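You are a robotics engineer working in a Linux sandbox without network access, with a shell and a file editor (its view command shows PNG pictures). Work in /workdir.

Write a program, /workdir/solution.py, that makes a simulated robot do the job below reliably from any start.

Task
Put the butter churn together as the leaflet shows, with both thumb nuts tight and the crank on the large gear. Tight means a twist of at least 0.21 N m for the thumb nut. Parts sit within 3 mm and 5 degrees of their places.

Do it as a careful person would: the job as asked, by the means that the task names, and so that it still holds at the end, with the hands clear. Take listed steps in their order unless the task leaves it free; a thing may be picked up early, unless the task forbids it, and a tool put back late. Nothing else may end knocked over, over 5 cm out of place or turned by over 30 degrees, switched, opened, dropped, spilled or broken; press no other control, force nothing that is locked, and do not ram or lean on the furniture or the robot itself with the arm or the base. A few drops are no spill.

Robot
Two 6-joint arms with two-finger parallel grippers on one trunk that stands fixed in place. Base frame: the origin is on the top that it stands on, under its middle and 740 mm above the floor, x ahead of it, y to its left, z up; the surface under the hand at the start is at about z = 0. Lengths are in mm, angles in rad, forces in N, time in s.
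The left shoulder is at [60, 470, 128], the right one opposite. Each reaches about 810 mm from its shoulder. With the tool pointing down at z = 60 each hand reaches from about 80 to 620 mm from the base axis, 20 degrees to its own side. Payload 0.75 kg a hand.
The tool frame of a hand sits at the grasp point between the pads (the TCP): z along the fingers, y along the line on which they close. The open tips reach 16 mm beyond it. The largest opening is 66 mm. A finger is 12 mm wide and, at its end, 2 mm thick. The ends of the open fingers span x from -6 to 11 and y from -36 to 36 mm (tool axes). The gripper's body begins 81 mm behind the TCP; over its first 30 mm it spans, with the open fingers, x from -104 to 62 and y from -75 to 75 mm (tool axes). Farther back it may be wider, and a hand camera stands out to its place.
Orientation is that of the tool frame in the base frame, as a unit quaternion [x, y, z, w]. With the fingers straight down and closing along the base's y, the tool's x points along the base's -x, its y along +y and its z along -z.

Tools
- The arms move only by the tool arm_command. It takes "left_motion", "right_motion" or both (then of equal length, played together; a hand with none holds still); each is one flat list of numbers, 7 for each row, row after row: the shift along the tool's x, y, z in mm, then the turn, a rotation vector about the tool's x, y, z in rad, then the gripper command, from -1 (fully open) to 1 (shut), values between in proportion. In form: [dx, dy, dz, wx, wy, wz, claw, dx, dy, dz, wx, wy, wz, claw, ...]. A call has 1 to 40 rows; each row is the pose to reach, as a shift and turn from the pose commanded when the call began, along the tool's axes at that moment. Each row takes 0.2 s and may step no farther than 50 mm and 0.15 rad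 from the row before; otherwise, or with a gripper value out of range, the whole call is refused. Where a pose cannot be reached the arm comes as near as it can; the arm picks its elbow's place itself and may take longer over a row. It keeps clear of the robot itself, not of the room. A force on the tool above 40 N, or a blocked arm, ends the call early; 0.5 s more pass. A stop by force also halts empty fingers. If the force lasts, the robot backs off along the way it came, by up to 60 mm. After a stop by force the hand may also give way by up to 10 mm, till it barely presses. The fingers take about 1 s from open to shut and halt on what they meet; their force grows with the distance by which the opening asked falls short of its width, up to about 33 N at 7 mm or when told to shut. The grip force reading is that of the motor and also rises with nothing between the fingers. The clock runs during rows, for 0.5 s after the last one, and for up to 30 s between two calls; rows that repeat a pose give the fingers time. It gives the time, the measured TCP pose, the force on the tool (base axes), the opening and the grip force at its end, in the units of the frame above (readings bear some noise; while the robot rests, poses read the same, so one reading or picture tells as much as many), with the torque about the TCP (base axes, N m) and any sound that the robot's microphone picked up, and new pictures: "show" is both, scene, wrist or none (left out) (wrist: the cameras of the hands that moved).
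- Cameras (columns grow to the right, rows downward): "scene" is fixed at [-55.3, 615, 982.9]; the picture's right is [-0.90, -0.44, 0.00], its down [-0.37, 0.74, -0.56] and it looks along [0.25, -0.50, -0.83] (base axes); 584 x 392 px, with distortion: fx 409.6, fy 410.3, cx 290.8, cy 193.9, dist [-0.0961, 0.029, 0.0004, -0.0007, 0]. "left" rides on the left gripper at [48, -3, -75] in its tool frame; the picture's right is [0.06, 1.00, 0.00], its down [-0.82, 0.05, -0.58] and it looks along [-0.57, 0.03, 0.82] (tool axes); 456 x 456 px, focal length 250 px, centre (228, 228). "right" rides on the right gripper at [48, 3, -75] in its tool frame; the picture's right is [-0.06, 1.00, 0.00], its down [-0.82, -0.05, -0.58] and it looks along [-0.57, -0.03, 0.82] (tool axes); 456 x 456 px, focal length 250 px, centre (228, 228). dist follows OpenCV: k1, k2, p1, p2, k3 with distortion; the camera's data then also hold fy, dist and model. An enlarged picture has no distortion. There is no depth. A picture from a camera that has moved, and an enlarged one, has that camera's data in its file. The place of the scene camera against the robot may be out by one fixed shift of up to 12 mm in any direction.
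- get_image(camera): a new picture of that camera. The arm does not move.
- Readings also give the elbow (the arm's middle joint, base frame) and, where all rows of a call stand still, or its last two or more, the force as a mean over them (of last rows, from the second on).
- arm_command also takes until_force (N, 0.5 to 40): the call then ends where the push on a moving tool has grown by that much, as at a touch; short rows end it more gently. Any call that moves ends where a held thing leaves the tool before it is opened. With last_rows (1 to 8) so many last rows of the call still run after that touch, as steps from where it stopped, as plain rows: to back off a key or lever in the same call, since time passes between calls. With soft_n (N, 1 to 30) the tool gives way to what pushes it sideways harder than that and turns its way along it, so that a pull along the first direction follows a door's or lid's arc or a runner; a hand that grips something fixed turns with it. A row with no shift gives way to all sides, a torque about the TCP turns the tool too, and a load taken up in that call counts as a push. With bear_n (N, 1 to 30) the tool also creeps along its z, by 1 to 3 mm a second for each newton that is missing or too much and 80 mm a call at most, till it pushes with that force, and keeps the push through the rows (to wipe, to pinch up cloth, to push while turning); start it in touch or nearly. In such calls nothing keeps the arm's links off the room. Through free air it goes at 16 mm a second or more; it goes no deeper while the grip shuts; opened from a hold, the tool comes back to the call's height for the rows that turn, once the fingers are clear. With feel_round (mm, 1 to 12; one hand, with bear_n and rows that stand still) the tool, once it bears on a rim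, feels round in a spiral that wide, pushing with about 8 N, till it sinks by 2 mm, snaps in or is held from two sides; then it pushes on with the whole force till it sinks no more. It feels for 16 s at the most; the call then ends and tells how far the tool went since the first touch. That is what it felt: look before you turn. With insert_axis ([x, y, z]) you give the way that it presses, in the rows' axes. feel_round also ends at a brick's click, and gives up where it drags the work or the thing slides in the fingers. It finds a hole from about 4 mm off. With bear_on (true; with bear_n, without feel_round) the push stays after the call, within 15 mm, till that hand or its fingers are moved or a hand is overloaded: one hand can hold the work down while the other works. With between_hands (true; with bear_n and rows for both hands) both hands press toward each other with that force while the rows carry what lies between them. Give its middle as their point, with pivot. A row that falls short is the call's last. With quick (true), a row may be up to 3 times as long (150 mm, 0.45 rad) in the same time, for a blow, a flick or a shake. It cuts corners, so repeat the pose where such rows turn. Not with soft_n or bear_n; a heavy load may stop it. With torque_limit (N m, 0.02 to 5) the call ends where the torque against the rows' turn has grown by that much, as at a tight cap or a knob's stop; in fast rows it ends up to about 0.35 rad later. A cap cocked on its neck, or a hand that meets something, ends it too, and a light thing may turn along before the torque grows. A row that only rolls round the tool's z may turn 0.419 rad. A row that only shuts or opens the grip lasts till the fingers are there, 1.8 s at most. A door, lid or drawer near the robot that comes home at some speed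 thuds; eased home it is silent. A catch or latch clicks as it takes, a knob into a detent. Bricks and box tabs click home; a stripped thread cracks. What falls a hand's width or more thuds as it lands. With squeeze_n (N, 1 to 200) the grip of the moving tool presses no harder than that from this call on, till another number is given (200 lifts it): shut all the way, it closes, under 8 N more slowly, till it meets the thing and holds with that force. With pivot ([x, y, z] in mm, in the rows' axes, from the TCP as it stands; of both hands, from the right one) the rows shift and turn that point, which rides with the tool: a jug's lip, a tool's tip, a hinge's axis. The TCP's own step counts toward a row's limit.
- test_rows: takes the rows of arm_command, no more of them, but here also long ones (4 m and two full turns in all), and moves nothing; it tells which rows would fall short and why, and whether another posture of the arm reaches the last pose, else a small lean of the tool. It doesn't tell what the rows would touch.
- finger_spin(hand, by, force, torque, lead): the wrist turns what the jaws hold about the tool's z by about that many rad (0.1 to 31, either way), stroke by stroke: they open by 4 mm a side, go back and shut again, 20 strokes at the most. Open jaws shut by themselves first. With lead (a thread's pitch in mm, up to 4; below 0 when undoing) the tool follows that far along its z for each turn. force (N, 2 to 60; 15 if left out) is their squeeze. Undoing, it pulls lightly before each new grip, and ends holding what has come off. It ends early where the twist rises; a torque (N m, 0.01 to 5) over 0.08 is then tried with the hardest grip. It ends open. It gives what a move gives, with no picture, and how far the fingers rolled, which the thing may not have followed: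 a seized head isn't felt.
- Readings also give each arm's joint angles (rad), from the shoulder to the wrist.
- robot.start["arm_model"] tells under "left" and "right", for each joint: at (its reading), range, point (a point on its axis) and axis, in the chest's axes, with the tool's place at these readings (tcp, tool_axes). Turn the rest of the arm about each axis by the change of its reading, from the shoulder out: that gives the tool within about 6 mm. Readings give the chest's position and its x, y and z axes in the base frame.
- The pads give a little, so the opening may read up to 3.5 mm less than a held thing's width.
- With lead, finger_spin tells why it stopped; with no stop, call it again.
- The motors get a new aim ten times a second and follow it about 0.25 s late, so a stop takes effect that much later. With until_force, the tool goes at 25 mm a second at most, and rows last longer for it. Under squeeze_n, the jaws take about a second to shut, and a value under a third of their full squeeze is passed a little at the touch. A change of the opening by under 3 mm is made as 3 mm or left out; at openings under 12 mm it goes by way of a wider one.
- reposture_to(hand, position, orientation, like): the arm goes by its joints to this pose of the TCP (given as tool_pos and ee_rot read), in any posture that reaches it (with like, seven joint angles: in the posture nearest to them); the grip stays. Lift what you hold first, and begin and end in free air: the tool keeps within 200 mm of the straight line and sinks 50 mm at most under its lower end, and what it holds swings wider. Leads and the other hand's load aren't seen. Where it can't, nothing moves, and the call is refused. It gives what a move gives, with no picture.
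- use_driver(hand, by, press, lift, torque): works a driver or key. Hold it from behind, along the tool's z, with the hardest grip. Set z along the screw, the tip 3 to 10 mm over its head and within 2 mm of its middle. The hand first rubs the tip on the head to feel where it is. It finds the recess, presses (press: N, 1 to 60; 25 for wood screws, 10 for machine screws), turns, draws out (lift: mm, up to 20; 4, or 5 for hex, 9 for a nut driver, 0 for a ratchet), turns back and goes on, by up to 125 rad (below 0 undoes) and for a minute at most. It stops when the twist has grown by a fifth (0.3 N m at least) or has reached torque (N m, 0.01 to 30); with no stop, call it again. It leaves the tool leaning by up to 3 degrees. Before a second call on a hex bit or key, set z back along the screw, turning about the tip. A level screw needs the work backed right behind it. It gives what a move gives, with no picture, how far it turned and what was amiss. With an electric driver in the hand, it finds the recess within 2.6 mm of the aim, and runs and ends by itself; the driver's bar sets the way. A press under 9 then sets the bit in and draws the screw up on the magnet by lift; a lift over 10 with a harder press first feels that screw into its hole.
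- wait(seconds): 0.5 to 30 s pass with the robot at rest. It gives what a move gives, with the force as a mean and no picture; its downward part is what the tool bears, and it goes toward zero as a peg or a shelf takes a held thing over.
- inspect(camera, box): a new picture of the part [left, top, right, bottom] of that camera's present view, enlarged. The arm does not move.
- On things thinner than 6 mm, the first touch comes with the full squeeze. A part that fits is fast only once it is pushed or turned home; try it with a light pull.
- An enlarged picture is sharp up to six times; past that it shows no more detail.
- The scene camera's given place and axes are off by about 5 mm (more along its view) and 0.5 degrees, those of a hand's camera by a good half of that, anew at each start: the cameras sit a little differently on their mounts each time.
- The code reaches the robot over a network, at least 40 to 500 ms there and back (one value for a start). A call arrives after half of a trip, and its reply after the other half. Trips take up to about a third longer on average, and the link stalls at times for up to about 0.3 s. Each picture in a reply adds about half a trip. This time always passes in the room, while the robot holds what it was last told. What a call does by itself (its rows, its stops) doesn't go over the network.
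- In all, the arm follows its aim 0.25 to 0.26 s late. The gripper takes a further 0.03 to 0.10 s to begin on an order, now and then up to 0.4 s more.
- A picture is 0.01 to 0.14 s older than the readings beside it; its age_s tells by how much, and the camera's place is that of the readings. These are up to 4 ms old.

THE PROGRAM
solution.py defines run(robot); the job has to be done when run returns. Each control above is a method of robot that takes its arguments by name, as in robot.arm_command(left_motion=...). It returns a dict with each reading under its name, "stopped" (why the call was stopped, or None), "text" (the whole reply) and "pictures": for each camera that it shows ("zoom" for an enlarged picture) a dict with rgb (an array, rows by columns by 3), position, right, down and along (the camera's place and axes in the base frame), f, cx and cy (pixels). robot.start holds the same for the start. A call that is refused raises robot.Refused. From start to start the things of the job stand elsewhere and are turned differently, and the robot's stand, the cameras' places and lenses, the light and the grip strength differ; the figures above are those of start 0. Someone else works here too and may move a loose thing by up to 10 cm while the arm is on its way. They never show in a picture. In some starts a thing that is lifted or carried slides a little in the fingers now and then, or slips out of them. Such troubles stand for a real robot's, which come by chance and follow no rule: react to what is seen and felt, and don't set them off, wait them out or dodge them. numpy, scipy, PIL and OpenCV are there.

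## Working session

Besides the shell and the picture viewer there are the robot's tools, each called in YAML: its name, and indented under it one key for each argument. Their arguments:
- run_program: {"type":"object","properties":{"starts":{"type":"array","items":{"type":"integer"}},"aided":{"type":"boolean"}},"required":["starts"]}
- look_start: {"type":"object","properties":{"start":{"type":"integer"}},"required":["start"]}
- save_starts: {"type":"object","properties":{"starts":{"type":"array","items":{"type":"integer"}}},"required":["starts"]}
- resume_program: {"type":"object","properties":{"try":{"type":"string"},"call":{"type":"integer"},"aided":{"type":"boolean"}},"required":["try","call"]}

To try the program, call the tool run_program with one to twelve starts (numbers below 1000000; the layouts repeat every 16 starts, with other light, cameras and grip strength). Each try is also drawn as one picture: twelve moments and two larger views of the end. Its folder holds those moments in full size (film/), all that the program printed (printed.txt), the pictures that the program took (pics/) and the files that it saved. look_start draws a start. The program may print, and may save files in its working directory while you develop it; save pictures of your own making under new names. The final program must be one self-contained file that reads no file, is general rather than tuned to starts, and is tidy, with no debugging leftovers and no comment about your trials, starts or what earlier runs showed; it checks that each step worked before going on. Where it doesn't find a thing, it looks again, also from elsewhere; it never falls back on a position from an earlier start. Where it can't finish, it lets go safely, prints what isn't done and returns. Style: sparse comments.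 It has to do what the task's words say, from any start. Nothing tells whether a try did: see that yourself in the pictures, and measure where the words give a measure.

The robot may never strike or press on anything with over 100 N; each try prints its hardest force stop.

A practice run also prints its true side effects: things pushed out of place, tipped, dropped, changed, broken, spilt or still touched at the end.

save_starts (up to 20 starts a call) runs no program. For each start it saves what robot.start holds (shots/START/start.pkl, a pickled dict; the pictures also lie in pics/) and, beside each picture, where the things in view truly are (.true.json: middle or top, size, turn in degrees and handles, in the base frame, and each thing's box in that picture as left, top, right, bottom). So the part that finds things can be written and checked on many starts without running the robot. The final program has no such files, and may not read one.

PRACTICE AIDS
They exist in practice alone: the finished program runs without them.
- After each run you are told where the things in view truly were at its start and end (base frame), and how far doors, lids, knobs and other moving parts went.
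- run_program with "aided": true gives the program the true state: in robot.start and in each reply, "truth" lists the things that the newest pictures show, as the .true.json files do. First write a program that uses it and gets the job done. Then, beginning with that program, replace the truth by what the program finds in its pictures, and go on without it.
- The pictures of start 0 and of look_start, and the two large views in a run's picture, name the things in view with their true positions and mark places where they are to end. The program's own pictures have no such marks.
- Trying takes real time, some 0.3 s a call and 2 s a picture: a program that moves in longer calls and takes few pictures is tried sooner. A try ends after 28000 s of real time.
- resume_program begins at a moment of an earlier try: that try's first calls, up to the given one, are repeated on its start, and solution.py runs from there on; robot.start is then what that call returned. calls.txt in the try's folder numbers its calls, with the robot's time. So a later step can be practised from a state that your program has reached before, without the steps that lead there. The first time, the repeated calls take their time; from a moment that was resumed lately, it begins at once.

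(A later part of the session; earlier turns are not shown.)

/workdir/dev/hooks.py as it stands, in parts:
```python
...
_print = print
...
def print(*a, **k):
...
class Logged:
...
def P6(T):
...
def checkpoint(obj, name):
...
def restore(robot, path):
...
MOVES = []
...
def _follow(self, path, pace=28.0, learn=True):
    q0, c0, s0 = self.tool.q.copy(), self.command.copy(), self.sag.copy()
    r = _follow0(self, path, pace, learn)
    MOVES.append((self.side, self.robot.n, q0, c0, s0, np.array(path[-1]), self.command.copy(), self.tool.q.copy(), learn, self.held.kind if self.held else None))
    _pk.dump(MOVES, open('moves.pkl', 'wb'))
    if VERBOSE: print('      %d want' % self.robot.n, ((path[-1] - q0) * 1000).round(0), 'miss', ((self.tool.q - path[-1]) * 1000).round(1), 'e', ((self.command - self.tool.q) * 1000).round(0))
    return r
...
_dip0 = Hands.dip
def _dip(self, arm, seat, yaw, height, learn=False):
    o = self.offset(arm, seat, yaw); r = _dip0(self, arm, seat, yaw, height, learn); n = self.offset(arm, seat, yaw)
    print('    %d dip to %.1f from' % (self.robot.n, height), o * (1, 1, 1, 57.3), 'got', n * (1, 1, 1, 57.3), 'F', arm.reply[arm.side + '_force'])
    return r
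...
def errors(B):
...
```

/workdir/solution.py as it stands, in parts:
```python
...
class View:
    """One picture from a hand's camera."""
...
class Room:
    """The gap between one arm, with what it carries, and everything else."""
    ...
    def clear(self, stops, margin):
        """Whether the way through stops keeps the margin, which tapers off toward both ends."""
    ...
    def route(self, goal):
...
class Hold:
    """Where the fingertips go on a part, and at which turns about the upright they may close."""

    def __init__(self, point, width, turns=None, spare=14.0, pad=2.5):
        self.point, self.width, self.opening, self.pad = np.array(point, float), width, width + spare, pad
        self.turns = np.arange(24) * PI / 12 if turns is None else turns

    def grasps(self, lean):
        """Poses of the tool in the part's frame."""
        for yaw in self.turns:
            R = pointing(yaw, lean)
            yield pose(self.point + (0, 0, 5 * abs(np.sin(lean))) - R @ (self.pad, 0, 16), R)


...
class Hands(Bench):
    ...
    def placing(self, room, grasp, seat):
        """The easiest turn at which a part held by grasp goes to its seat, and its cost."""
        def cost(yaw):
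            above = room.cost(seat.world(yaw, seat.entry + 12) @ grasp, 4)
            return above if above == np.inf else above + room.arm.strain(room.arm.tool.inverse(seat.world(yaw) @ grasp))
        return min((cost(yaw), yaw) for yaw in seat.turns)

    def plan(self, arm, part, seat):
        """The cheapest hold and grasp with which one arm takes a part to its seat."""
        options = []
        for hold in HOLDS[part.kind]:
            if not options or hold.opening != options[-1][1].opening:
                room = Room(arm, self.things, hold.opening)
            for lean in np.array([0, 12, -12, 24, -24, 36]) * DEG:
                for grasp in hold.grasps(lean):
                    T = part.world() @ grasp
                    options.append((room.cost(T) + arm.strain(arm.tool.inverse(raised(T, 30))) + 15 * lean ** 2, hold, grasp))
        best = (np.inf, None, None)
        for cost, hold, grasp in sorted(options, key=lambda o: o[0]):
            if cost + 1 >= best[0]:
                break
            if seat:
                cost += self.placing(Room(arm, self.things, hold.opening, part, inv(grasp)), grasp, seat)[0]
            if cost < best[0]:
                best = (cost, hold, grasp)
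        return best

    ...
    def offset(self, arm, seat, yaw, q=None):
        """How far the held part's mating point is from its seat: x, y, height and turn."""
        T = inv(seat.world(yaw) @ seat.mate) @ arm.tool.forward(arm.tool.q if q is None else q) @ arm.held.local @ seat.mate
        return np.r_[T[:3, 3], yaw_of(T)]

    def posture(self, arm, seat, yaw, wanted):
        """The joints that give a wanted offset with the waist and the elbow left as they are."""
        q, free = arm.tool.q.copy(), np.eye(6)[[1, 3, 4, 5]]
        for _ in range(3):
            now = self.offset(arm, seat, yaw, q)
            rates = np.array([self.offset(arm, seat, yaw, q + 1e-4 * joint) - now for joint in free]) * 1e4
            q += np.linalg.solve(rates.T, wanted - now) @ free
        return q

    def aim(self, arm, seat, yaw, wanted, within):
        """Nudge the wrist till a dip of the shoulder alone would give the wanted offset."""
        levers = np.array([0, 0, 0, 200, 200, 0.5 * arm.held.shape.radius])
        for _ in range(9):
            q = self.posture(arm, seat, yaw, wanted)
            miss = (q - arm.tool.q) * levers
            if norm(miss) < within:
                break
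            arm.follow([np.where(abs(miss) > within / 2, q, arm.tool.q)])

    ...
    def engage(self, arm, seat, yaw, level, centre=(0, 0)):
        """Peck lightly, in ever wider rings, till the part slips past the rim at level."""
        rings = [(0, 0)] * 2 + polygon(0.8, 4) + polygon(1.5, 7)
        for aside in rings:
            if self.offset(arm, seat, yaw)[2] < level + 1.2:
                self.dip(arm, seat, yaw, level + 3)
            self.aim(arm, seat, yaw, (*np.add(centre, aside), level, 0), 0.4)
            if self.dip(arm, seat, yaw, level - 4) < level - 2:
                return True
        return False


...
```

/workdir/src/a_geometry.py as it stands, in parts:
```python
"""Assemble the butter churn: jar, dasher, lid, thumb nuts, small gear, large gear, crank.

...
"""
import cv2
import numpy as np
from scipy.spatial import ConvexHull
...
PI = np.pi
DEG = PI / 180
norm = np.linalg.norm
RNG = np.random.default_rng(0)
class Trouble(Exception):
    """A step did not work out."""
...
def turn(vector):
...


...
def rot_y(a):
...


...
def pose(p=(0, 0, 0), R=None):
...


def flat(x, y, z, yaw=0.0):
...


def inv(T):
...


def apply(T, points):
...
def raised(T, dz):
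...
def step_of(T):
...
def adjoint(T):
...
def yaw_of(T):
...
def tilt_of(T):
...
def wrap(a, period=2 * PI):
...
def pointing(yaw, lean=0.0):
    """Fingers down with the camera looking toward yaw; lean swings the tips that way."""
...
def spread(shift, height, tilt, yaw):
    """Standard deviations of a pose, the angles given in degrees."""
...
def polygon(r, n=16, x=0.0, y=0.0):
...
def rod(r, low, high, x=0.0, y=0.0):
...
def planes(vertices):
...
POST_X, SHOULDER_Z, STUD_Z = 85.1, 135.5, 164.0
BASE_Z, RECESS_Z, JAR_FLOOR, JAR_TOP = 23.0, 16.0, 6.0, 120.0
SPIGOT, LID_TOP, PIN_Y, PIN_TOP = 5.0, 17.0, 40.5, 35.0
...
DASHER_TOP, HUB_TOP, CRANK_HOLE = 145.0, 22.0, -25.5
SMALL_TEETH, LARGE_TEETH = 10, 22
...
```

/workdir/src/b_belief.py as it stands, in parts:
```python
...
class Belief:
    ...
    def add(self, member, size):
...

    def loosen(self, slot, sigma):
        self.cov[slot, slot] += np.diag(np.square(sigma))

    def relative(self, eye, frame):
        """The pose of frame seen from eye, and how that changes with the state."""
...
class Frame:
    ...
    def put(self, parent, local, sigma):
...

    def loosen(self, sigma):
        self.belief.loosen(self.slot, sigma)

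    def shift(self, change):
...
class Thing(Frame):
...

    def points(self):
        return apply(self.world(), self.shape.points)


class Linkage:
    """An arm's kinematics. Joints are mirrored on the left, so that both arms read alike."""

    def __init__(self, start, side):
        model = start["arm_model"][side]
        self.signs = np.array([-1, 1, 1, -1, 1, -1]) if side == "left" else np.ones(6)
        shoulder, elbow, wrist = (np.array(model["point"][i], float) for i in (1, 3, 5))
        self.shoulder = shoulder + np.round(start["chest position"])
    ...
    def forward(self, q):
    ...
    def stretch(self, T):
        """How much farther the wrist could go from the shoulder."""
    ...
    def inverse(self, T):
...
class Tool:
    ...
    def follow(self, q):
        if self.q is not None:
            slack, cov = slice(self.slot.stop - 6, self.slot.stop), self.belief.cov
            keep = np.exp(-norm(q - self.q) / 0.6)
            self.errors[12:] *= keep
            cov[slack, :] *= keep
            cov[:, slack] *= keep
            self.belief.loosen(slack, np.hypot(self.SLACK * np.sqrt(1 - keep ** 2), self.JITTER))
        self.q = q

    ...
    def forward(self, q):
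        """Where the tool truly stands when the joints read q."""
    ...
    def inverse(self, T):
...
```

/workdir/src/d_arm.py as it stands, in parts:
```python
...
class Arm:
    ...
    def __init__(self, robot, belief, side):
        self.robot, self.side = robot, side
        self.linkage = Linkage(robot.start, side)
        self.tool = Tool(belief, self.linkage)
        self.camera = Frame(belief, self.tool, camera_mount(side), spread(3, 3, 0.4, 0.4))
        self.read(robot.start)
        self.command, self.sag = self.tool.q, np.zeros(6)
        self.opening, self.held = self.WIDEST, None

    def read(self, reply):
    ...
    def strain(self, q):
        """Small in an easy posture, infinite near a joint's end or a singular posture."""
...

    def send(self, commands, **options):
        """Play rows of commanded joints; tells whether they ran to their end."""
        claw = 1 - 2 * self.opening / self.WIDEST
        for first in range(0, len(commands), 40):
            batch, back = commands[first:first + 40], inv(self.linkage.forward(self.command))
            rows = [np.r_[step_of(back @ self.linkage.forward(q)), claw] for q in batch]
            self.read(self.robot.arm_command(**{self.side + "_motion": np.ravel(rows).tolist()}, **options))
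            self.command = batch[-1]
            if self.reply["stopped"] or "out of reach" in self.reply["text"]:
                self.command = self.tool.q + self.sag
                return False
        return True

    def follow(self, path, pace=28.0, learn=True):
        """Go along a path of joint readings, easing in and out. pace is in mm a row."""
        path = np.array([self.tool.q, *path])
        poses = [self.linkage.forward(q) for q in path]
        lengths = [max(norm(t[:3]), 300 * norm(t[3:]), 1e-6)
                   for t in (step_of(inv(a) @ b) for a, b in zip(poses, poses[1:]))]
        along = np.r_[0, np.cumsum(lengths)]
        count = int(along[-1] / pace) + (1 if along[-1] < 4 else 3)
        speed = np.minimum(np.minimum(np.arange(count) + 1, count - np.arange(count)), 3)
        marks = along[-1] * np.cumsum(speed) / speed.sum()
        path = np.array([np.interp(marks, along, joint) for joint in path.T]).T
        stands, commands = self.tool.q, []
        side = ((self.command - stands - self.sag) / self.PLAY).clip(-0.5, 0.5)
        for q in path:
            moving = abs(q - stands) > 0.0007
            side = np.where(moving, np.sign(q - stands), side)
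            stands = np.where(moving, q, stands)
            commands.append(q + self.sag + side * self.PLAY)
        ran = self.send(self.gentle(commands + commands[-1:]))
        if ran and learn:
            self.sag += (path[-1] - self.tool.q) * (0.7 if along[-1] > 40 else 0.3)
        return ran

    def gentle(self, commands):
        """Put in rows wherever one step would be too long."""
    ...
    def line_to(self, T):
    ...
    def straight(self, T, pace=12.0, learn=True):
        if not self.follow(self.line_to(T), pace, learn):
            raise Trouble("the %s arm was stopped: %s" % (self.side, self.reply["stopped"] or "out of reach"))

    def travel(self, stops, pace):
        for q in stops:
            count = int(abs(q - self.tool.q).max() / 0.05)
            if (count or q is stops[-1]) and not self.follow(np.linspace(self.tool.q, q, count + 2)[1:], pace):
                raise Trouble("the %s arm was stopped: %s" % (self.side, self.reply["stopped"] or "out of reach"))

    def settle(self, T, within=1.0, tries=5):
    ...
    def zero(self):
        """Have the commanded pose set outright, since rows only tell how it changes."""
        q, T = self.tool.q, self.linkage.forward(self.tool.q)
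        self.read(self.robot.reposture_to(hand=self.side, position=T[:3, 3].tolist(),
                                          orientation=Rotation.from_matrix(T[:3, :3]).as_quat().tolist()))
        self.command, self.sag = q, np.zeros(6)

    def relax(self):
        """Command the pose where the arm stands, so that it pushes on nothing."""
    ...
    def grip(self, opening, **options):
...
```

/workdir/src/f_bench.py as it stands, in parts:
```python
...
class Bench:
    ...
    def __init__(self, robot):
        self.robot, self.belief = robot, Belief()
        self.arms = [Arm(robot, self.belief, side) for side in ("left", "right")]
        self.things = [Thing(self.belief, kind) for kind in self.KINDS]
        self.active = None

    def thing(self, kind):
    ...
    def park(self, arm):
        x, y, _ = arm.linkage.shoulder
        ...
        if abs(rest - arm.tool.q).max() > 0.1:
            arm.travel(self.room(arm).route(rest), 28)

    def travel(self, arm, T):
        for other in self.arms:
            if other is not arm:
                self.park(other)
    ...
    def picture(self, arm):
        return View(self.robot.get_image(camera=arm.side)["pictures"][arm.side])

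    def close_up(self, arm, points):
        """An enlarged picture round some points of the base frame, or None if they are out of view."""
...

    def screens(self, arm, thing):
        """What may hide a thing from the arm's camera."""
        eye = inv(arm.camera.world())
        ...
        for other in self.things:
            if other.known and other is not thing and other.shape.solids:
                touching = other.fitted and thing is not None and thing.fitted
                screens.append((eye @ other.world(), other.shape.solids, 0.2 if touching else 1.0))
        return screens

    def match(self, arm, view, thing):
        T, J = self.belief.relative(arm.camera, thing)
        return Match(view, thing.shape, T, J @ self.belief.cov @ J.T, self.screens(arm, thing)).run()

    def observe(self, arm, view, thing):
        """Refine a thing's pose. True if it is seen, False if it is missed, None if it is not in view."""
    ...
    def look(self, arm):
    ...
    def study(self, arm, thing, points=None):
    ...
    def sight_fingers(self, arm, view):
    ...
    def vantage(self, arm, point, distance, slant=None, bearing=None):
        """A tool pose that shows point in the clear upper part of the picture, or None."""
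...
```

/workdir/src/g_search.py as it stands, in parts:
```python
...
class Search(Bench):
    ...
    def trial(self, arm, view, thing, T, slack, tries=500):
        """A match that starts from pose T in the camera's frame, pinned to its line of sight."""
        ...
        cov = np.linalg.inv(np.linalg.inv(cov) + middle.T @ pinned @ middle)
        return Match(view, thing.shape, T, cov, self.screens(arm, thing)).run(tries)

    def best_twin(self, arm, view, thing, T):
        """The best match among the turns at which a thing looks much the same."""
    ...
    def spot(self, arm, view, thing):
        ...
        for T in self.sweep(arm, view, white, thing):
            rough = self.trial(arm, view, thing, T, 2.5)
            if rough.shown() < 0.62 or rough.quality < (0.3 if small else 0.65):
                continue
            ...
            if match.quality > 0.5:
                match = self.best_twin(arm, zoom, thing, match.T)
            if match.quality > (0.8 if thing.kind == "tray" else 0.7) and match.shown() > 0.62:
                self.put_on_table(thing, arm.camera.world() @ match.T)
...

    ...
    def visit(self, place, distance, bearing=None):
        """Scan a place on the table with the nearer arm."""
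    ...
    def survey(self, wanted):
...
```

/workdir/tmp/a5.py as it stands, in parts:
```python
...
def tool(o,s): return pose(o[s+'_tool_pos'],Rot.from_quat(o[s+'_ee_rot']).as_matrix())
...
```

```bash
cd /workdir && python3 - <<'EOF'
import re
def sub(path, old, new):
    s = open(path).read()
    assert s.count(old) == 1, (path, old, s.count(old))
    open(path, 'w').write(s.replace(old, new))

# belief: loosen in other axes
sub('src/b_belief.py', '''    def loosen(self, sigma):
        self.belief.loosen(self.slot, sigma)
''', '''    def loosen(self, sigma, about=np.eye(4)):
        """Add doubt, given in the axes of a pose within this frame."""
        root = adjoint(about) * sigma
        self.belief.cov[self.slot, self.slot] += root @ root.T
''')
sub('src/b_belief.py', '''    def loosen(self, slot, sigma):
        self.cov[slot, slot] += np.diag(np.square(sigma))

''', '')
sub('src/b_belief.py', '''            self.belief.loosen(slack, np.hypot(self.SLACK * np.sqrt(1 - keep ** 2), self.JITTER))
''', '''            cov[slack, slack] += np.diag(self.SLACK ** 2 * (1 - keep ** 2) + self.JITTER ** 2)
''')

# arm
sub('src/d_arm.py', '''    def send(self, commands, **options):
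        """Play rows of commanded joints; tells whether they ran to their end."""
        claw = 1 - 2 * self.opening / self.WIDEST
        for first in range(0, len(commands), 40):
            batch, back = commands[first:first + 40], inv(self.linkage.forward(self.command))
            rows = [np.r_[step_of(back @ self.linkage.forward(q)), claw] for q in batch]
            self.read(self.robot.arm_command(**{self.side + "_motion": np.ravel(rows).tolist()}, **options))
            self.command = batch[-1]
            if self.reply["stopped"] or "out of reach" in self.reply["text"]:
                self.command = self.tool.q + self.sag
                return False
        return True
''', '''    def play(self, rows, goal, **options):
        """Play rows that end at the commanded joints goal; tells whether they ran to their end."""
        motion = np.c_[rows, np.full(len(rows), 1 - 2 * self.opening / self.WIDEST)].ravel().tolist()
        self.read(self.robot.arm_command(**{self.side + "_motion": motion}, **options))
        ran = not self.reply["stopped"] and "out of reach" not in self.reply["text"]
        self.command = goal if ran else self.tool.q + self.sag
        self.adrift |= not ran
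        return ran

    def send(self, commands, **options):
        for first in range(0, len(commands), 40):
            batch, back = commands[first:first + 40], inv(self.linkage.forward(self.command))
            if not self.play([step_of(back @ self.linkage.forward(q)) for q in batch], batch[-1], **options):
                raise Trouble("the %s arm was stopped: %s" % (self.side, self.reply["stopped"] or "out of reach"))

    def roll(self, angle, rate, **options):
        """Turn the last joint alone to angle, by rate a row; tells whether it got there."""
        marks = np.linspace(self.command[5], angle, 2 + int(abs(angle - self.command[5]) / rate))[1:]
        return all(self.play([(0, 0, 0, 0, 0, a - self.command[5]) for a in batch], np.r_[self.command[:5], batch[-1]], **options)
                   for batch in np.array_split(marks, 1 + len(marks) // 40))

    def twist(self):
        """The torque that resists a roll, in N m."""
        return -self.tool.world()[:3, 2] @ self.reply[self.side + "_torque"]
''')
sub('src/d_arm.py', '''        ran = self.send(self.gentle(commands + commands[-1:]))
        if ran and learn:
            self.sag += (path[-1] - self.tool.q) * (0.7 if along[-1] > 40 else 0.3)
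        return ran
''', '''        self.send(self.gentle(commands + commands[-1:]))
        if learn:
            self.sag += (path[-1] - self.tool.q) * (0.7 if along[-1] > 40 else 0.3)
''')
sub('src/d_arm.py', '''        if not self.follow(self.line_to(T), pace, learn):
            raise Trouble("the %s arm was stopped: %s" % (self.side, self.reply["stopped"] or "out of reach"))
''', '''        self.follow(self.line_to(T), pace, learn)

    def rise(self, height, pace=12.0):
        """Go straight up by height, or as far as the arm reaches."""
        path = list(takewhile(lambda q: self.strain(q) < np.inf, self.line_to(raised(self.tool.world(), height))))
        if path:
            self.follow(path, pace)
''')
sub('src/d_arm.py', '''            if (count or q is stops[-1]) and not self.follow(np.linspace(self.tool.q, q, count + 2)[1:], pace):
                raise Trouble("the %s arm was stopped: %s" % (self.side, self.reply["stopped"] or "out of reach"))
''', '''            if count or q is stops[-1]:
                self.follow(np.linspace(self.tool.q, q, count + 2)[1:], pace)
''')
sub('src/d_arm.py', '''        q, T = self.tool.q, self.linkage.forward(self.tool.q)
        self.read(self.robot.reposture_to(hand=self.side, position=T[:3, 3].tolist(),
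                                          orientation=Rotation.from_matrix(T[:3, :3]).as_quat().tolist()))
        self.command, self.sag = q, np.zeros(6)
''', '''        T = self.linkage.forward(self.command)
        self.read(self.robot.reposture_to(hand=self.side, position=T[:3, 3].tolist(), like=list(self.reply[self.side + "_joint angles"]),
                                          orientation=Rotation.from_matrix(T[:3, :3]).as_quat().tolist()))
        self.adrift = False
''')
sub('src/d_arm.py', '''        self.opening, self.held = self.WIDEST, None
''', '''        self.opening, self.held, self.adrift = self.WIDEST, None, True
''')
sub('src/a_geometry.py', 'import cv2\n', 'from itertools import takewhile\n\nimport cv2\n')

# bench
sub('src/f_bench.py', '''    def screens(self, arm, thing):
        """What may hide a thing from the arm's camera."""''', '''    def screens(self, arm, thing, T):
        """What may hide a thing that stands at T in the camera's frame."""''')
sub('src/f_bench.py', '''                touching = other.fitted and thing is not None and thing.fitted
                screens.append((eye @ other.world(), other.shape.solids, 0.2 if touching else 1.0))
''', '''                place = T @ other.local if other.parent is thing else eye @ other.world()
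                screens.append((place, other.shape.solids, 0.2 if other.fitted and thing.fitted else 1.0))
''')
sub('src/f_bench.py', 'self.screens(arm, thing)).run()', 'self.screens(arm, thing, T)).run()')
sub('src/f_bench.py', '''        self.active = None
''', '')
sub('src/f_bench.py', '''            arm.travel(self.room(arm).route(rest), 28)

''', '''            arm.travel(self.room(arm).route(rest), 28)
        if arm.adrift:
            arm.zero()

''')
sub('src/g_search.py', 'self.screens(arm, thing)).run(tries)', 'self.screens(arm, thing, T)).run(tries)')
sub('src/g_search.py', '''            if other.known and other is not thing and other.shape.solids:
                solids +=''', '''            if other.known and thing not in (other, other.parent) and other.shape.solids:
                solids +=''')
sub('src/g_search.py', '''            rough = self.trial(arm, view, thing, T, 2.5)
''', '''            turned = yaw_of(thing.local) - yaw_of(arm.camera.world() @ T)
            rough = self.trial(arm, view, thing, T @ flat(0, 0, 0, turned - wrap(turned, thing.shape.period or 1)), 2.5)
''')
sub('src/g_search.py', '''match.quality > (0.8 if thing.kind == "tray" else 0.7) and''', '''match.quality > {"tray": 0.8, "large gear": 0.6}.get(thing.kind, 0.7) and''')
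s = open('src/g_search.py').read()
s += '''
    def locate(self, thing):
        """Find a thing that has moved: near where it was, then anywhere."""
        for distance, bearing in ((330, None), (330, PI / 2), (330, -PI / 2), (450, PI)):
            if not thing.known:
                self.visit(thing.local[:2, 3], distance, bearing)
        self.survey([thing])
        if not thing.known:
            raise Trouble("the %s is not to be seen" % thing.kind)

    def lose(self, thing, why):
        thing.put(None, thing.world(), np.zeros(6))
        thing.known = thing.fitted = False
        raise Trouble("the %s %s" % (thing.kind, why))

    def confirm(self, arm, thing):
        """Make sure of a thing from near by, and of which way round it lies."""
        view = self.close_up(arm, thing.points())
        if not self.observe(arm, view, thing):
            self.lose(thing, "is not where it was")
        if len(thing.shape.twins) > 1:
            T = self.belief.relative(arm.camera, thing)[0]
            turned = yaw_of(inv(T) @ self.best_twin(arm, view, thing, T).T)
            return thing.spin(turned - wrap(turned, thing.shape.twins[1]))
        return np.eye(4)
'''
open('src/g_search.py', 'w').write(s)
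sub('src/b_belief.py', '''    def points(self):
        return apply(self.world(), self.shape.points)
''', '''    def points(self):
        return apply(self.world(), self.shape.points)

    def spin(self, angle):
        """Turn the frame about its own z, and give that turn."""
        T, cov = flat(0, 0, 0, angle), self.belief.cov
        self.local = self.local @ T
        cov[self.slot, :] = adjoint(inv(T)) @ cov[self.slot, :]
        cov[:, self.slot] = cov[:, self.slot] @ adjoint(inv(T)).T
        return T
''')
EOF
cat > src/h_handling.py <<'EOF'


# ---------------------------------------------------------------- picking and placing

ANY_TURN = np.arange(24) * PI / 12


class Hold:
    """Where the fingertips go on a part, and at which turns about the upright they may close."""

    def __init__(self, point, width, turns=ANY_TURN, spare=14.0, pad=2.5):
        self.point, self.turns, self.pad = np.array(point, float), turns, pad
        self.width, self.opening = width, width + spare

    def grasps(self, lean):
        """Poses of the tool in the part's frame."""
        for yaw in self.turns:
            R = pointing(yaw, lean)
            yield pose(self.point + (0, 0, 5 * abs(np.sin(lean))) - R @ (self.pad, 0, 16), R)

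    def felt(self, arm):
        return max(self.width - 4, 1.5) < arm.width < self.width + 3


HOLDS = {
    "jar": [Hold((50 * np.cos(a), 50 * np.sin(a), JAR_TOP - 24), 4, (a - PI / 2, a + PI / 2), 22)
            for a in np.arange(16) * PI / 8],
    "dasher": [Hold((0, 0, 103), 11.8, spare=18)],
    "lid": [Hold((66, 0, 7), 36, (PI,)), Hold((-66, 0, 7), 36, (0,))],
    "nut": [Hold((0, 0, 4), 27.2, np.arange(12) * PI / 6 + PI / 12, pad=0)],
    "small gear": [Hold((0, 0, 11), 17.6)],
    "large gear": [Hold((0, 0, 11.5), 19)],
    "crank": [Hold((-14, 0, 2), 22, (0, PI))],
}


class Seat:
    """A place for a part: its mating point goes to spot on base, at one of the turns.

    It slides down from the height entry, past rims of (height, thing to aim at or None).
    """

    def __init__(self, base, spot, entry, rims=(), turns=ANY_TURN, mate=(0, 0, 0)):
        self.base, self.spot, self.mate = base, pose(spot), pose(mate)
        self.entry, self.rims, self.turns = entry, rims, turns

    def centre(self):
        return self.base.world() @ self.spot if self.base else self.spot

    def world(self, yaw, lift=0.0):
        return self.centre() @ flat(0, 0, lift, yaw) @ inv(self.mate)

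    def misfit(self, T):
        """Where a part at pose T has its mating point, in the seat's frame."""
        return inv(self.centre()) @ T @ self.mate


class Hands(Search):
    HOVER = 50.0
    SLIDE = np.array([1, 0.2, 1, 0.4 * DEG, 2 * DEG, 0.6 * DEG])

    def placing(self, room, grasp, seat):
        """The easiest turn at which a part held by grasp goes to its seat, and its cost."""
        def cost(yaw):
            above = room.cost(seat.world(yaw, seat.entry + 12) @ grasp, 4)
            return above if above == np.inf else above + room.arm.strain(room.arm.tool.inverse(seat.world(yaw) @ grasp))
        return min((cost(yaw), yaw) for yaw in seat.turns)

    def plan(self, arm, part, seat, holds=None):
        """The cheapest hold and grasp with which one arm takes a part to its seat."""
        holds, options = holds or HOLDS[part.kind], []
        room = Room(arm, self.things, holds[0].opening)
        for hold in holds:
            for lean in np.array([0, 12, -12, 24, -24, 36]) * DEG:
                for grasp in hold.grasps(lean):
                    T = part.world() @ grasp
                    cost = room.cost(T) + arm.strain(arm.tool.inverse(raised(T, self.HOVER))) + 15 * lean ** 2
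                    options.append((cost + self.whim * RNG.random(), hold, grasp))
        best = (np.inf, None, None)
        for cost, hold, grasp in sorted(options, key=lambda o: o[0]):
            if cost + 1 >= best[0]:
                break
            if seat:
                cost += self.placing(Room(arm, self.things, hold.opening, part, inv(grasp)), grasp, seat)[0]
            if cost < best[0]:
                best = (cost, hold, grasp)
        return (*best, arm)

    def seize(self, arm, part, hold, grasp):
        """Bring the open fingers round a thing by sight, and shut them."""
        def over(height):
            return raised(part.world() @ grasp, height)
        arm.grip(hold.opening)
        self.travel(arm, over(self.HOVER))
        part.loosen(spread(1, 0, 0, 1))
        self.look(arm)
        spun = inv(self.confirm(arm, part))
        grasp, point = spun @ grasp, apply(spun, hold.point)
        above = min(part.shape.height - point[2] + 6, 30 if part.kind != "dasher" else 48)
        arm.straight(over(above))
        arm.settle(over(above), 1.5)
        if self.study(arm, part) is False:
            self.lose(part, "is not where it was")
        arm.straight(over(2))
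        arm.settle(over(0))
        arm.relax()
        arm.grip(0, squeeze_n=200)
        if not hold.felt(arm):
            part.loosen(spread(4, 1, 2, 10))
            raise Trouble("the fingers missed the %s" % part.kind)
        return point

    def pick(self, arm, part, hold, grasp, lift=30):
        point = self.seize(arm, part, hold, grasp)
        local = inv(arm.tool.world()) @ part.world()
        local[1, 3] -= apply(local, point)[1]
        part.put(arm.tool, local, spread(1, 1, 2, 3))
        arm.held, arm.hold, part.fitted = part, hold, False
        arm.rise(lift, 8)
        self.gauge(arm)

    def gauge(self, arm):
        """Measure how the part lies in the fingers."""
        part = arm.held
        view = self.close_up(arm, apply(part.world(), part.shape.points * 1.15))
        for doubt in (2, 4, 7):
            part.loosen(self.SLIDE * doubt, inv(part.local))
            if self.observe(arm, view, part):
                return
        raise Trouble("the %s has shifted in the fingers" % part.kind)

    def watch(self, arm, seat, part):
        """Measure a part and the work round its seat in one picture."""
        view = self.close_up(arm, apply(seat.centre(), rod(max(45, part.shape.radius + 15), -10, seat.entry + 25)))
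        if arm.held:
            part.loosen(self.SLIDE, inv(part.local))
        return {t: self.observe(arm, view, t) for t in self.things if t is part or t.known and (t.fitted or t.kind == "stand")}

    def offset(self, arm, seat, yaw, q=None):
        """How far the held part's mating point is from its seat: x, y, height and turn."""
        T = seat.misfit(arm.tool.forward(arm.tool.q if q is None else q) @ arm.held.local)
        return np.r_[T[:3, 3], wrap(yaw_of(T) - yaw)]

    def posture(self, arm, seat, yaw, wanted):
        """The joints that give a wanted offset with the waist and the elbow left as they are."""
        q, free = arm.tool.q.copy(), np.eye(6)[[1, 3, 4, 5]]
        for _ in range(3):
            now = self.offset(arm, seat, yaw, q)
            rates = np.array([self.offset(arm, seat, yaw, q + 1e-4 * joint) - now for joint in free]) * 1e4
            q += np.linalg.solve(rates.T, wanted - now) @ free
        return q

    def aim(self, arm, seat, yaw, wanted, within=0.4):
        """Nudge the wrist till a dip of the shoulder alone would give the wanted offset."""
        levers = np.array([0, 0, 0, 200, 200, 0.5 * arm.held.shape.radius])
        for _ in range(9):
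            q = self.posture(arm, seat, yaw, wanted)
            miss = (q - arm.tool.q) * levers
            if norm(miss) < within:
                break
            arm.follow([np.where(abs(miss) > within / 2, q, arm.tool.q)])

    def dip(self, arm, seat, yaw, height):
        q = arm.tool.q.copy()
        q[1] = self.posture(arm, seat, yaw, (0, 0, height, 0))[1]
        arm.follow([q], 2, False)
        return self.offset(arm, seat, yaw)[2]

    def engage(self, arm, seat, yaw, level, guide=None):
        """Peck lightly, in ever wider rings, till the part slips past the rim at level."""
        for k, aside in enumerate([(0, 0)] * 2 + polygon(0.8, 4) + polygon(1.5, 7)):
            if self.offset(arm, seat, yaw)[2] < level + 1.2:
                self.dip(arm, seat, yaw, level + 3)
            if k:
                self.watch(arm, seat, arm.held)
            centre = apply(inv(seat.centre()) @ guide.world(), (0, 0, guide.shape.height))[:2] if guide else (0, 0)
            turned = (0, 0, 1, -1)[k % 4] * min(4 * DEG, 0.6 / arm.held.shape.girth * 3)
            self.aim(arm, seat, yaw, (*np.add(centre, aside), level, turned))
            if self.dip(arm, seat, yaw, level - 4) < level - 2:
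                return
        raise Trouble("the %s does not go in" % arm.held.kind)

    def lower(self, arm, seat, yaw):
        """Let the part down in steps till something bears it, and tell at which height."""
        height = self.offset(arm, seat, yaw)[2]
        while True:
            goal = max(height - max(6, 0.6 * height), -2.5)
            arm.straight(seat.world(yaw, goal) @ inv(arm.held.local), max(3, height / 8), goal > 3 and not seat.rims)
            self.watch(arm, seat, arm.held)
            height = self.offset(arm, seat, yaw)[2]
            if height > goal + 2.5 or goal < 0:
                return height

    def approach(self, arm, seat):
        """Carry the part to just above its seat; gives the turn at which it is to go in."""
        part, room = arm.held, self.room(arm)
        cost, yaw = self.placing(room, inv(part.local), seat)
        if cost == np.inf:
            raise Trouble("the %s cannot reach its place in this grip" % part.kind)

        def over(lift):
            return seat.world(yaw, seat.entry + lift) @ inv(part.local)
        # A small part hides its seat, so that is first seen from a little way behind.
        behind = pose(over(0)[:3, 0] * (-35, -35, 0)) @ over(18)
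        peek = seat.base and part.shape.radius < 50 and room.cost(behind, 6) < np.inf
        self.travel(arm, behind if peek else over(15))
        self.gauge(arm)
        stand = self.thing("stand")
        stand.loosen(spread(0.5, 0, 0, 0.3))
        seen = self.look(arm)
        if seat.base and seen[stand] is False and not any(hit for t, hit in seen.items() if t.fitted):
            self.lose(stand, "is not where it was")
        if peek:
            self.watch(arm, seat, part)
            arm.straight(over(12))
        arm.straight(over(4), 6)
        arm.settle(over(4), 1.5)
        self.watch(arm, seat, part)
        return yaw

    def place(self, arm, seat):
        part, stand = arm.held, self.thing("stand")
        yaw = self.approach(arm, seat)
        for level, guide in seat.rims:
            self.engage(arm, seat, yaw, level, guide)
        for _ in range(3):
            height = self.lower(arm, seat, yaw)
            if height < 2.5:
                break
            self.engage(arm, seat, yaw, height)
        else:
            raise Trouble("the %s does not go down" % part.kind)
        self.release(arm, stand if seat.base else None)

    def release(self, arm, base):
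        part, hold = arm.held, arm.hold
        arm.relax()
        arm.held = None
        part.put(base, inv(base.world()) @ part.world() if base else part.world(), spread(1, 1.5, 1.5, 3))
        part.fitted = base is not None
        arm.grip(hold.opening)
        arm.rise(min(part.shape.height - hold.point[2], 42) + 18)

    def bare_places(self, part):
        """Places on the table with room for a part and for the fingers."""
        places = np.mgrid[130:420:20, -300:450:20].reshape(2, -1).T
        for other in self.things:
            if other.known and other is not part:
                hull = planes(other.points()[:, :2])
                places = places[(places @ hull[:, :2].T + hull[:, 2]).max(1) > part.shape.radius + 20]
        return places

    def table_seats(self, part, arms, count=6):
        """Bare places, the nearest to all of these arms first."""
        places = self.bare_places(part)
        far = np.max([abs(norm(places - arm.linkage.shoulder[:2], axis=1) - 350) for arm in arms], axis=0)
        return [Seat(None, (*place, 0), 12) for place in places[np.argsort(far)[:3 * count:3]]]
EOF
cat > src/i_churn.py <<'EOF'


# ---------------------------------------------------------------- the job

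class Churn(Hands):
    LID_Z = SHOULDER_Z - SPIGOT - 0.3
    NUT_DOWN, NUT_START, PITCH = LID_Z + LID_TOP, 154.5, 1.25
    SWING, TIGHT = 2.8, 0.34

    def __init__(self, robot):
        super().__init__(robot)
        self.stand, self.lid, self.dasher, self.jar, *self.nuts, self.small, self.large, self.crank = self.things[:9]
        self.whim = 0.0

    # Bringing a part to its seat.

    def fetch(self, part, seat):
        """Pick a part up, after putting it within reach if need be; gives the arm that holds it."""
        lift = seat.entry + 12 if part.fitted else 30
        cost, hold, grasp, arm = min((self.plan(arm, part, seat) for arm in self.arms), key=lambda p: p[0])
        if cost < np.inf:
            self.pick(arm, part, hold, grasp, max(lift, 30))
            return arm
        taker = min(self.arms, key=lambda a: norm(a.linkage.shoulder - seat.centre()[:3, 3]))
        for giver in sorted(self.arms, key=lambda a: a is not taker):
            for rest in self.table_seats(part, (giver, taker)):
                cost, hold, grasp, _ = self.plan(giver, part, rest)
                if cost < np.inf:
                    self.pick(giver, part, hold, grasp, max(lift, 30))
                    self.place(giver, rest)
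                    return None
        raise Trouble("the %s cannot be taken hold of" % part.kind)

    def sits(self, arm, part, seat):
        """Look whether a part that has been let go is in its seat."""
        for doubt in (0, 3, 6):
            if doubt:
                part.loosen(spread(doubt, doubt, doubt, 2 * doubt))
                T = self.vantage(arm, seat.centre()[:3, 3], 200 + part.shape.radius, 15 * DEG, RNG.uniform(-PI, PI))
                if T is not None:
                    self.travel(arm, T)
            if self.watch(arm, seat, part)[part]:
                misfit = seat.misfit(part.world())
                if norm(misfit[:3, 3]) < 2.5 and tilt_of(misfit) < 3 * DEG:
                    return True
                if doubt:
                    return False
        self.lose(part, "is not in its place")

    def fit(self, part, seat_of):
        """One go at a part; True once it is seen to sit."""
        for thing in (self.stand, part):
            if not thing.known:
                self.locate(thing)
        seat = seat_of()
        arm = next((arm for arm in self.arms if arm.held is part), None) or self.fetch(part, seat)
        if arm is None:
            return False
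        self.place(arm, seat)
        return self.sits(arm, part, seat)

    def recover(self):
        """After a mishap: find out what the hands still hold, and bring them clear."""
        for arm in self.arms:
            if arm.held and not arm.hold.felt(arm):
                part, arm.held = arm.held, None
                part.put(None, part.world(), np.zeros(6))
                part.known = False
            if arm.held or arm.tool.world()[2, 3] < 300:
                arm.relax()
                if not arm.held and arm.opening == 0:
                    arm.grip(min(arm.width + 14, arm.WIDEST))
                arm.rise(40)

    def persist(self, name, attempt, goes=7):
        for go in range(goes):
            self.whim = min(go, 2)
            try:
                if attempt():
                    return
            except Trouble as trouble:
                print("%s: %s" % (name, trouble))
                self.recover()
        raise Trouble(name)

    # The seats.

    def jar_seat(self):
        depth = BASE_Z - RECESS_Z
        return Seat(self.stand, (0, 0, RECESS_Z), depth, [(depth, None)])

    def dasher_seat(self):
        return Seat(self.stand, (0, 0, RECESS_Z + JAR_FLOOR), JAR_TOP - JAR_FLOOR)

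    def lid_seat(self):
        shaft = RECESS_Z + JAR_FLOOR + DASHER_TOP - self.LID_Z
        rims = [(shaft - 1.5, self.dasher), (STUD_Z - self.LID_Z - SPIGOT - 1.5, None)]
        return Seat(self.stand, (0, 0, self.LID_Z), shaft, rims, (0, PI))

    def nut_seat(self, post):
        return Seat(self.stand, (post, 0, self.NUT_START), STUD_Z - self.NUT_START, [(STUD_Z - self.NUT_START - 1, None)])

    def small_seat(self):
        height = self.NUT_DOWN - RECESS_Z - JAR_FLOOR
        entry = DASHER_TOP - height
        return Seat(self.dasher, (0, 0, height), entry, [(entry - 0.5, None)], np.arange(4) * PI / 2)

    def large_seat(self):
        phase = (PI - yaw_of(inv(self.lid.world()) @ self.small.world()) * SMALL_TEETH) / LARGE_TEETH
        entry = PIN_TOP - LID_TOP
        return Seat(self.lid, (0, PIN_Y, LID_TOP), entry, [(entry - 0.5, None)], phase + np.arange(LARGE_TEETH) * 2 * PI / LARGE_TEETH)

    def crank_seat(self):
        return Seat(self.large, (0, 0, HUB_TOP), 13.6, [(13, None)], np.arange(4) * PI / 2, (CRANK_HOLE, 0, 0))

    # The thumb nuts.

    def spare_reach(self, arm, post):
        T = pose(apply(self.stand.world(), (post, 0, self.NUT_START + 32)) - arm.tool.errors[9:12], pointing(0))
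        return arm.linkage.stretch(T)

    def screwing_arm(self, post):
        return max(self.arms, key=lambda arm: self.spare_reach(arm, post))

    def draw_near(self, post):
        """Slide the stand a little by a stud, if no hand can stand upright over that."""
        if not self.stand.known:
            self.locate(self.stand)
        arm = self.screwing_arm(post)
        spare = self.spare_reach(arm, post)
        if spare > 7:
            return True
        way = (arm.linkage.shoulder - apply(self.stand.world(), (post, 0, 0))) * (1, 1, 0)
        hold = Hold((post, 0, self.NUT_DOWN + 4), 8, spare=18)
        cost, _, grasp, _ = self.plan(arm, self.stand, None, [hold])
        if cost == np.inf:
            raise Trouble("a post is out of reach")
        self.seize(arm, self.stand, hold, grasp)
        start = arm.tool.world()
        arm.straight(pose(way / norm(way) * min(1.1 * (14 - spare), 30)) @ start, 2, False)
        arm.relax()
        arm.grip(hold.opening)
        self.stand.local = pose((arm.tool.world() - start)[:3, 3] * (1, 1, 0)) @ self.stand.local
        self.stand.loosen(spread(2, 0, 0, 6), pose((post, 0, 0)))
        arm.rise(40)
        self.look(arm)
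        return False

    def straddle(self, arm, nut, angle, bias):
        """Stand the open fingers upright round the nut, with the wrist rolled to angle."""
        arm.roll(angle, 0.4)
        for doubt in (1, 0.3):
            self.stand.loosen(spread(doubt, 0, 0, doubt))
            nut.loosen(spread(0, 0.4 * doubt, 0, 8 * doubt))
            seen = self.watch(arm, self.nut_seat(nut.local[0, 3]), nut)
            if not any(seen.values()):
                self.lose(self.stand, "is not where it was")
            point = apply(nut.world(), (0, 0, 21))
            if doubt == 1:
                arm.settle(pose(point - bias, pointing(yaw_of(arm.tool.world() @ pose(R=rot_y(PI))))), 0.8)
        return point

    def tighten(self, arm):
        """Turn on in small steps with the hardest grip; gives the greatest twist."""
        arm.grip(0, squeeze_n=200)
        peak, width = 0.0, arm.width
        for _ in range(25):
            if not arm.roll(arm.command[5] + 0.04, 0.02):
                break
            peak, width = max(peak, arm.twist()), min(width, arm.width)
            if peak >= self.TIGHT or peak > 0.15 and (arm.width > width + 0.6 or arm.twist() < peak - 0.08):
                break
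        arm.roll(arm.tool.q[5] + arm.sag[5], 0.1)
        return peak

    def screw(self, nut, post):
        """Run a nut down its stud stroke by stroke, and tighten it."""
        if not self.stand.known:
            self.locate(self.stand)
        arm, seat = self.screwing_arm(post), self.nut_seat(post)
        arm.grip(38)
        hold = Hold((0, 0, 5), 27, spare=11, pad=0)
        room, T = self.room(arm), None
        T = min((nut.world() @ grasp for grasp in hold.grasps(0)),
                key=lambda T: room.cost(T) + norm(arm.tool.inverse(T) - arm.tool.q))
        self.travel(arm, raised(T, 18))
        self.look(arm)
        self.watch(arm, seat, nut)
        nut.put(self.stand, flat(post, 0, nut.local[2, 3], yaw_of(nut.local)), spread(0.2, 1, 0.5, 5))
        arm.settle(pose(apply(nut.world(), (0, 0, 34)), T[:3, :3]), 1.5)
        arm.straight(pose(apply(nut.world(), (0, 0, 21)), T[:3, :3]), 5)
        bias, aimed, snug = np.zeros(3), None, False
        for _ in range(16):
            point = self.straddle(arm, nut, -0.5 if snug else -self.SWING, bias)
            print('   nut', P6(nut.local), 'stand', P6(self.stand.local), 'tool', arm.tool.world()[:3, 3] - point, 'bias', bias)
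            left = nut.local[2, 3] - self.NUT_DOWN
            start = arm.tool.q[5]
            if snug:
                twist = self.tighten(arm)
                print('   twist', twist)
                done, snug = twist > 0.29 and left < 2, twist > 0.15
            else:
                arm.grip(0, squeeze_n=20)
                done, snug = False, not arm.roll(self.SWING, 0.2 if left > 2.5 else 0.12, torque_limit=0.1)
            turned = arm.tool.q[5] - start
            nut.local = nut.local @ flat(0, 0, -self.PITCH * turned / (2 * PI), -turned)
            arm.grip(38)
            if done:
                arm.rise(30)
                arm.zero()
                return True
        raise Trouble("the nut does not come tight")

    def assemble(self):
        for arm in self.arms:
            self.sight_fingers(arm, View(self.robot.start["pictures"][arm.side]))
        for arm in self.arms:
            self.park(arm)
        self.survey(self.things)
        for name, step in self.steps():
            self.persist(name, step)

    def steps(self):
        yield "jar", lambda: self.fit(self.jar, self.jar_seat)
        yield "dasher", lambda: self.fit(self.dasher, self.dasher_seat)
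        yield "lid", lambda: self.fit(self.lid, self.lid_seat)
        yield "prepare", self.prepare
        for k in (0, 1):
            yield "reach %d" % k, lambda: self.draw_near(self.posts[k])
            yield "nut %d" % k, lambda: self.fit(self.nuts[k], lambda: self.nut_seat(self.posts[k]))
            yield "screw %d" % k, lambda: self.screw(self.nuts[k], self.posts[k])
        yield "loosen", lambda: self.dasher.loosen(spread(0.4, 0, 0, 6)) or True
        yield "small gear", lambda: self.fit(self.small, self.small_seat)
        yield "large gear", lambda: self.fit(self.large, self.large_seat)
        yield "crank", lambda: self.fit(self.crank, self.crank_seat)
        yield "park", lambda: [self.park(arm) for arm in self.arms]

    def prepare(self):
        self.dasher.put(self.stand, flat(*self.lid.local[:2, 3], RECESS_Z + JAR_FLOOR, yaw_of(self.dasher.local)), spread(0.5, 0.5, 0.1, 4))
        self.posts = sorted((-POST_X, POST_X), key=lambda x: apply(self.stand.world(), (x, 0, 0))[1])
        self.nuts.sort(key=lambda nut: nut.world()[1, 3])
        return True
EOF
cat > dev/main.py <<'EOF'
RESUME = None
def run(robot):
    try:
        go(robot)
    except Exception:
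        import traceback; print(traceback.format_exc()); _print('FAILED', traceback.format_exc()[-400:])
def go(robot):
    if RESUME:
        B = restore(robot, '/workdir/runs/%s/ck_%s.pkl' % RESUME); skip = RESUME[1]
    else:
        B = Churn(Logged(robot)); skip = None
        for arm in B.arms: B.sight_fingers(arm, View(robot.start['pictures'][arm.side]))
        for arm in B.arms: B.park(arm)
        B.survey(B.things); checkpoint(B, 'survey')
    if skip == 'survey': skip = None
    for name, step in B.steps():
        key = name.replace(' ', '')
        if skip:
            if key == skip: skip = None
            continue
        print('=== STEP', name, B.robot.n)
        B.persist(name, step)
        checkpoint(B, key)
    _print('DONE', B.robot.n, 'calls, clock', B.robot.last['clock'], 'troubles', TROUBLES)
EOF
cat >> dev/hooks.py <<'EOF'
TROUBLES = []
_tinit = Trouble.__init__
def _ti(self, *a):
    _tinit(self, *a); TROUBLES.append(a[0][:60]); print('  ## TROUBLE', *a)
Trouble.__init__ = _ti
def trace(cls, name, fmt):
    f = getattr(cls, name)
    def g(self, *a, **k):
        r = f(self, *a, **k); print('  [%s] %d' % (name, self.robot.n), fmt(self, r, *a)); return r
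    setattr(cls, name, g)
trace(Hands, 'plan', lambda s, r, arm, part, *a: '%s %s cost %.1f' % (arm.side, part.kind, r[0]) + (' lean %.0f yaw %.0f' % (180 - tilt_of(r[2]) / DEG, yaw_of(part.world() @ r[2] @ pose(R=rot_y(PI))) / DEG) if r[1] else ''))
trace(Hands, 'seize', lambda s, r, arm, part, hold, grasp: 'w %.1f gf %.1f' % (arm.width, arm.reply[arm.side + '_grip_force']) + ' off %s' % (step_of(inv(part.world() @ grasp) @ arm.tool.world()) * (1, 1, 1, 57, 57, 57)))
trace(Hands, 'gauge', lambda s, r, arm: 'w %.1f in hand %s' % (arm.width, P6(inv(arm.held.local) @ pose(R=rot_y(PI)))))
trace(Hands, 'lower', lambda s, r, arm, seat, yaw: P6(seat.misfit(arm.held.world())))
trace(Hands, 'approach', lambda s, r, arm, seat: P6(seat.misfit(arm.held.world())) + ' want yaw %.0f' % (r / DEG))
trace(Churn, 'sits', lambda s, r, arm, part, seat: '%s %s %s' % (part.kind, r, P6(seat.misfit(part.world()))))
trace(Churn, 'tighten', lambda s, r, arm: 'peak %.2f w %.1f' % (r, arm.width))
EOF
python3 - <<'EOF'
s=open('/workdir/dev/hooks.py').read()
s=s.replace("""def _dip(self, arm, seat, yaw, height, learn=False):
    o = self.offset(arm, seat, yaw); r = _dip0(self, arm, seat, yaw, height, learn)""","""def _dip(self, arm, seat, yaw, height):
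    o = self.offset(arm, seat, yaw); r = _dip0(self, arm, seat, yaw, height)""")
s=s.replace("""    _pk.dump(MOVES, open('moves.pkl', 'wb'))
""","")
open('/workdir/dev/hooks.py','w').write(s)
EOF
./mk.sh dev/main.py && python3 -c "
import solution"
```

```text
(no output)
```

```bash
cd /workdir && ls shots/0 shots/0/pics 2>/dev/null; cat dev/e12.py; python3 -c "
import json,glob
d=json.load(open(glob.glob('shots/0/**/*scene*.true.json',recursive=True)[0])); print(str(d)[:900])"
```

```text
shots/0:
pics
start.pkl

shots/0/pics:
000_left.json
000_left.png
000_left.true.json
000_right.json
000_right.png
000_right.true.json
000_scene.json
000_scene.png
000_scene.true.json
def run(robot):
    global VERBOSE
    B = restore(robot, '/workdir/runs/018_start0/ck_snug.pkl')
    arm = B.arms[1]
    def pr(t): print(t, ((arm.tool.q - q0) * 1000).round(1), 'cmd-q', ((arm.command - arm.tool.q) * 1000).round(1), 'sag', (arm.sag * 1000).round(1), P6(arm.tool.world()), arm.reply['right_force'])
    q0 = arm.tool.q.copy(); pr('stop')
    arm.grip(38); pr('open'); arm.grip(38); pr('open')
    arm.straight(raised(arm.tool.world(), 40), 8, False); pr('up')
    arm.straight(raised(arm.tool.world(), 10), 8, True); pr('up')
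    arm.straight(raised(arm.tool.world(), -10), 8, True); pr('down')
    T = arm.linkage.forward(arm.command)
    arm.read(B.robot.reposture_to(hand='right', position=T[:3, 3].tolist(), orientation=Rotation.from_matrix(T[:3, :3]).as_quat().tolist())); pr('reposture to command')
    arm.straight(raised(arm.tool.world(), 10), 8, False); pr('up')
    arm.straight(raised(arm.tool.world(), -10), 8, False); pr('down')
{'time_s': 0.0, 'things': [{'name': 'churn stand', 'centre': [304.0, 27.0, 82.0], 'size': [220.0, 136.0, 164.0], 'yaw': 6.0, 'tilt': 0, 'foot_top_z': [0.0, 164.0], 'box': [227, 159, 317, 218]}, {'name': 'churn jar', 'centre': [444.0, 378.0, 64.0], 'size': [104.0, 104.0, 120.0], 'yaw': -89.0, 'tilt': 0, 'foot_top_z': [4.0, 124.0], 'box': [125, 227, 181, 286]}, {'name': 'churn dasher', 'centre': [311.0, 461.0, 77.0], 'size': [87.0, 87.0, 145.0], 'yaw': 52.0, 'tilt': 0, 'foot_top_z': [4.0, 149.0], 'box': [162, 295, 203, 336]}, {'name': 'churn lid', 'centre': [441.0, -282.0, 22.0], 'size': [204.0, 112.0, 35.0], 'yaw': 81.0, 'tilt': 1, 'foot_top_z': [3.0, 41.0], 'box': [264, 83, 301, 122]}, {'name': 'small gear', 'centre': [338.0, -225.0, 14.0], 'size': [29.0, 30.0, 19.0], 'yaw': -90.0, 'tilt': 0, 'foot_top_z': [4.0, 23.0], 'box': [295, 120, 305, 130]}, {'name': 'large gear', 'centre': [298.0
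```

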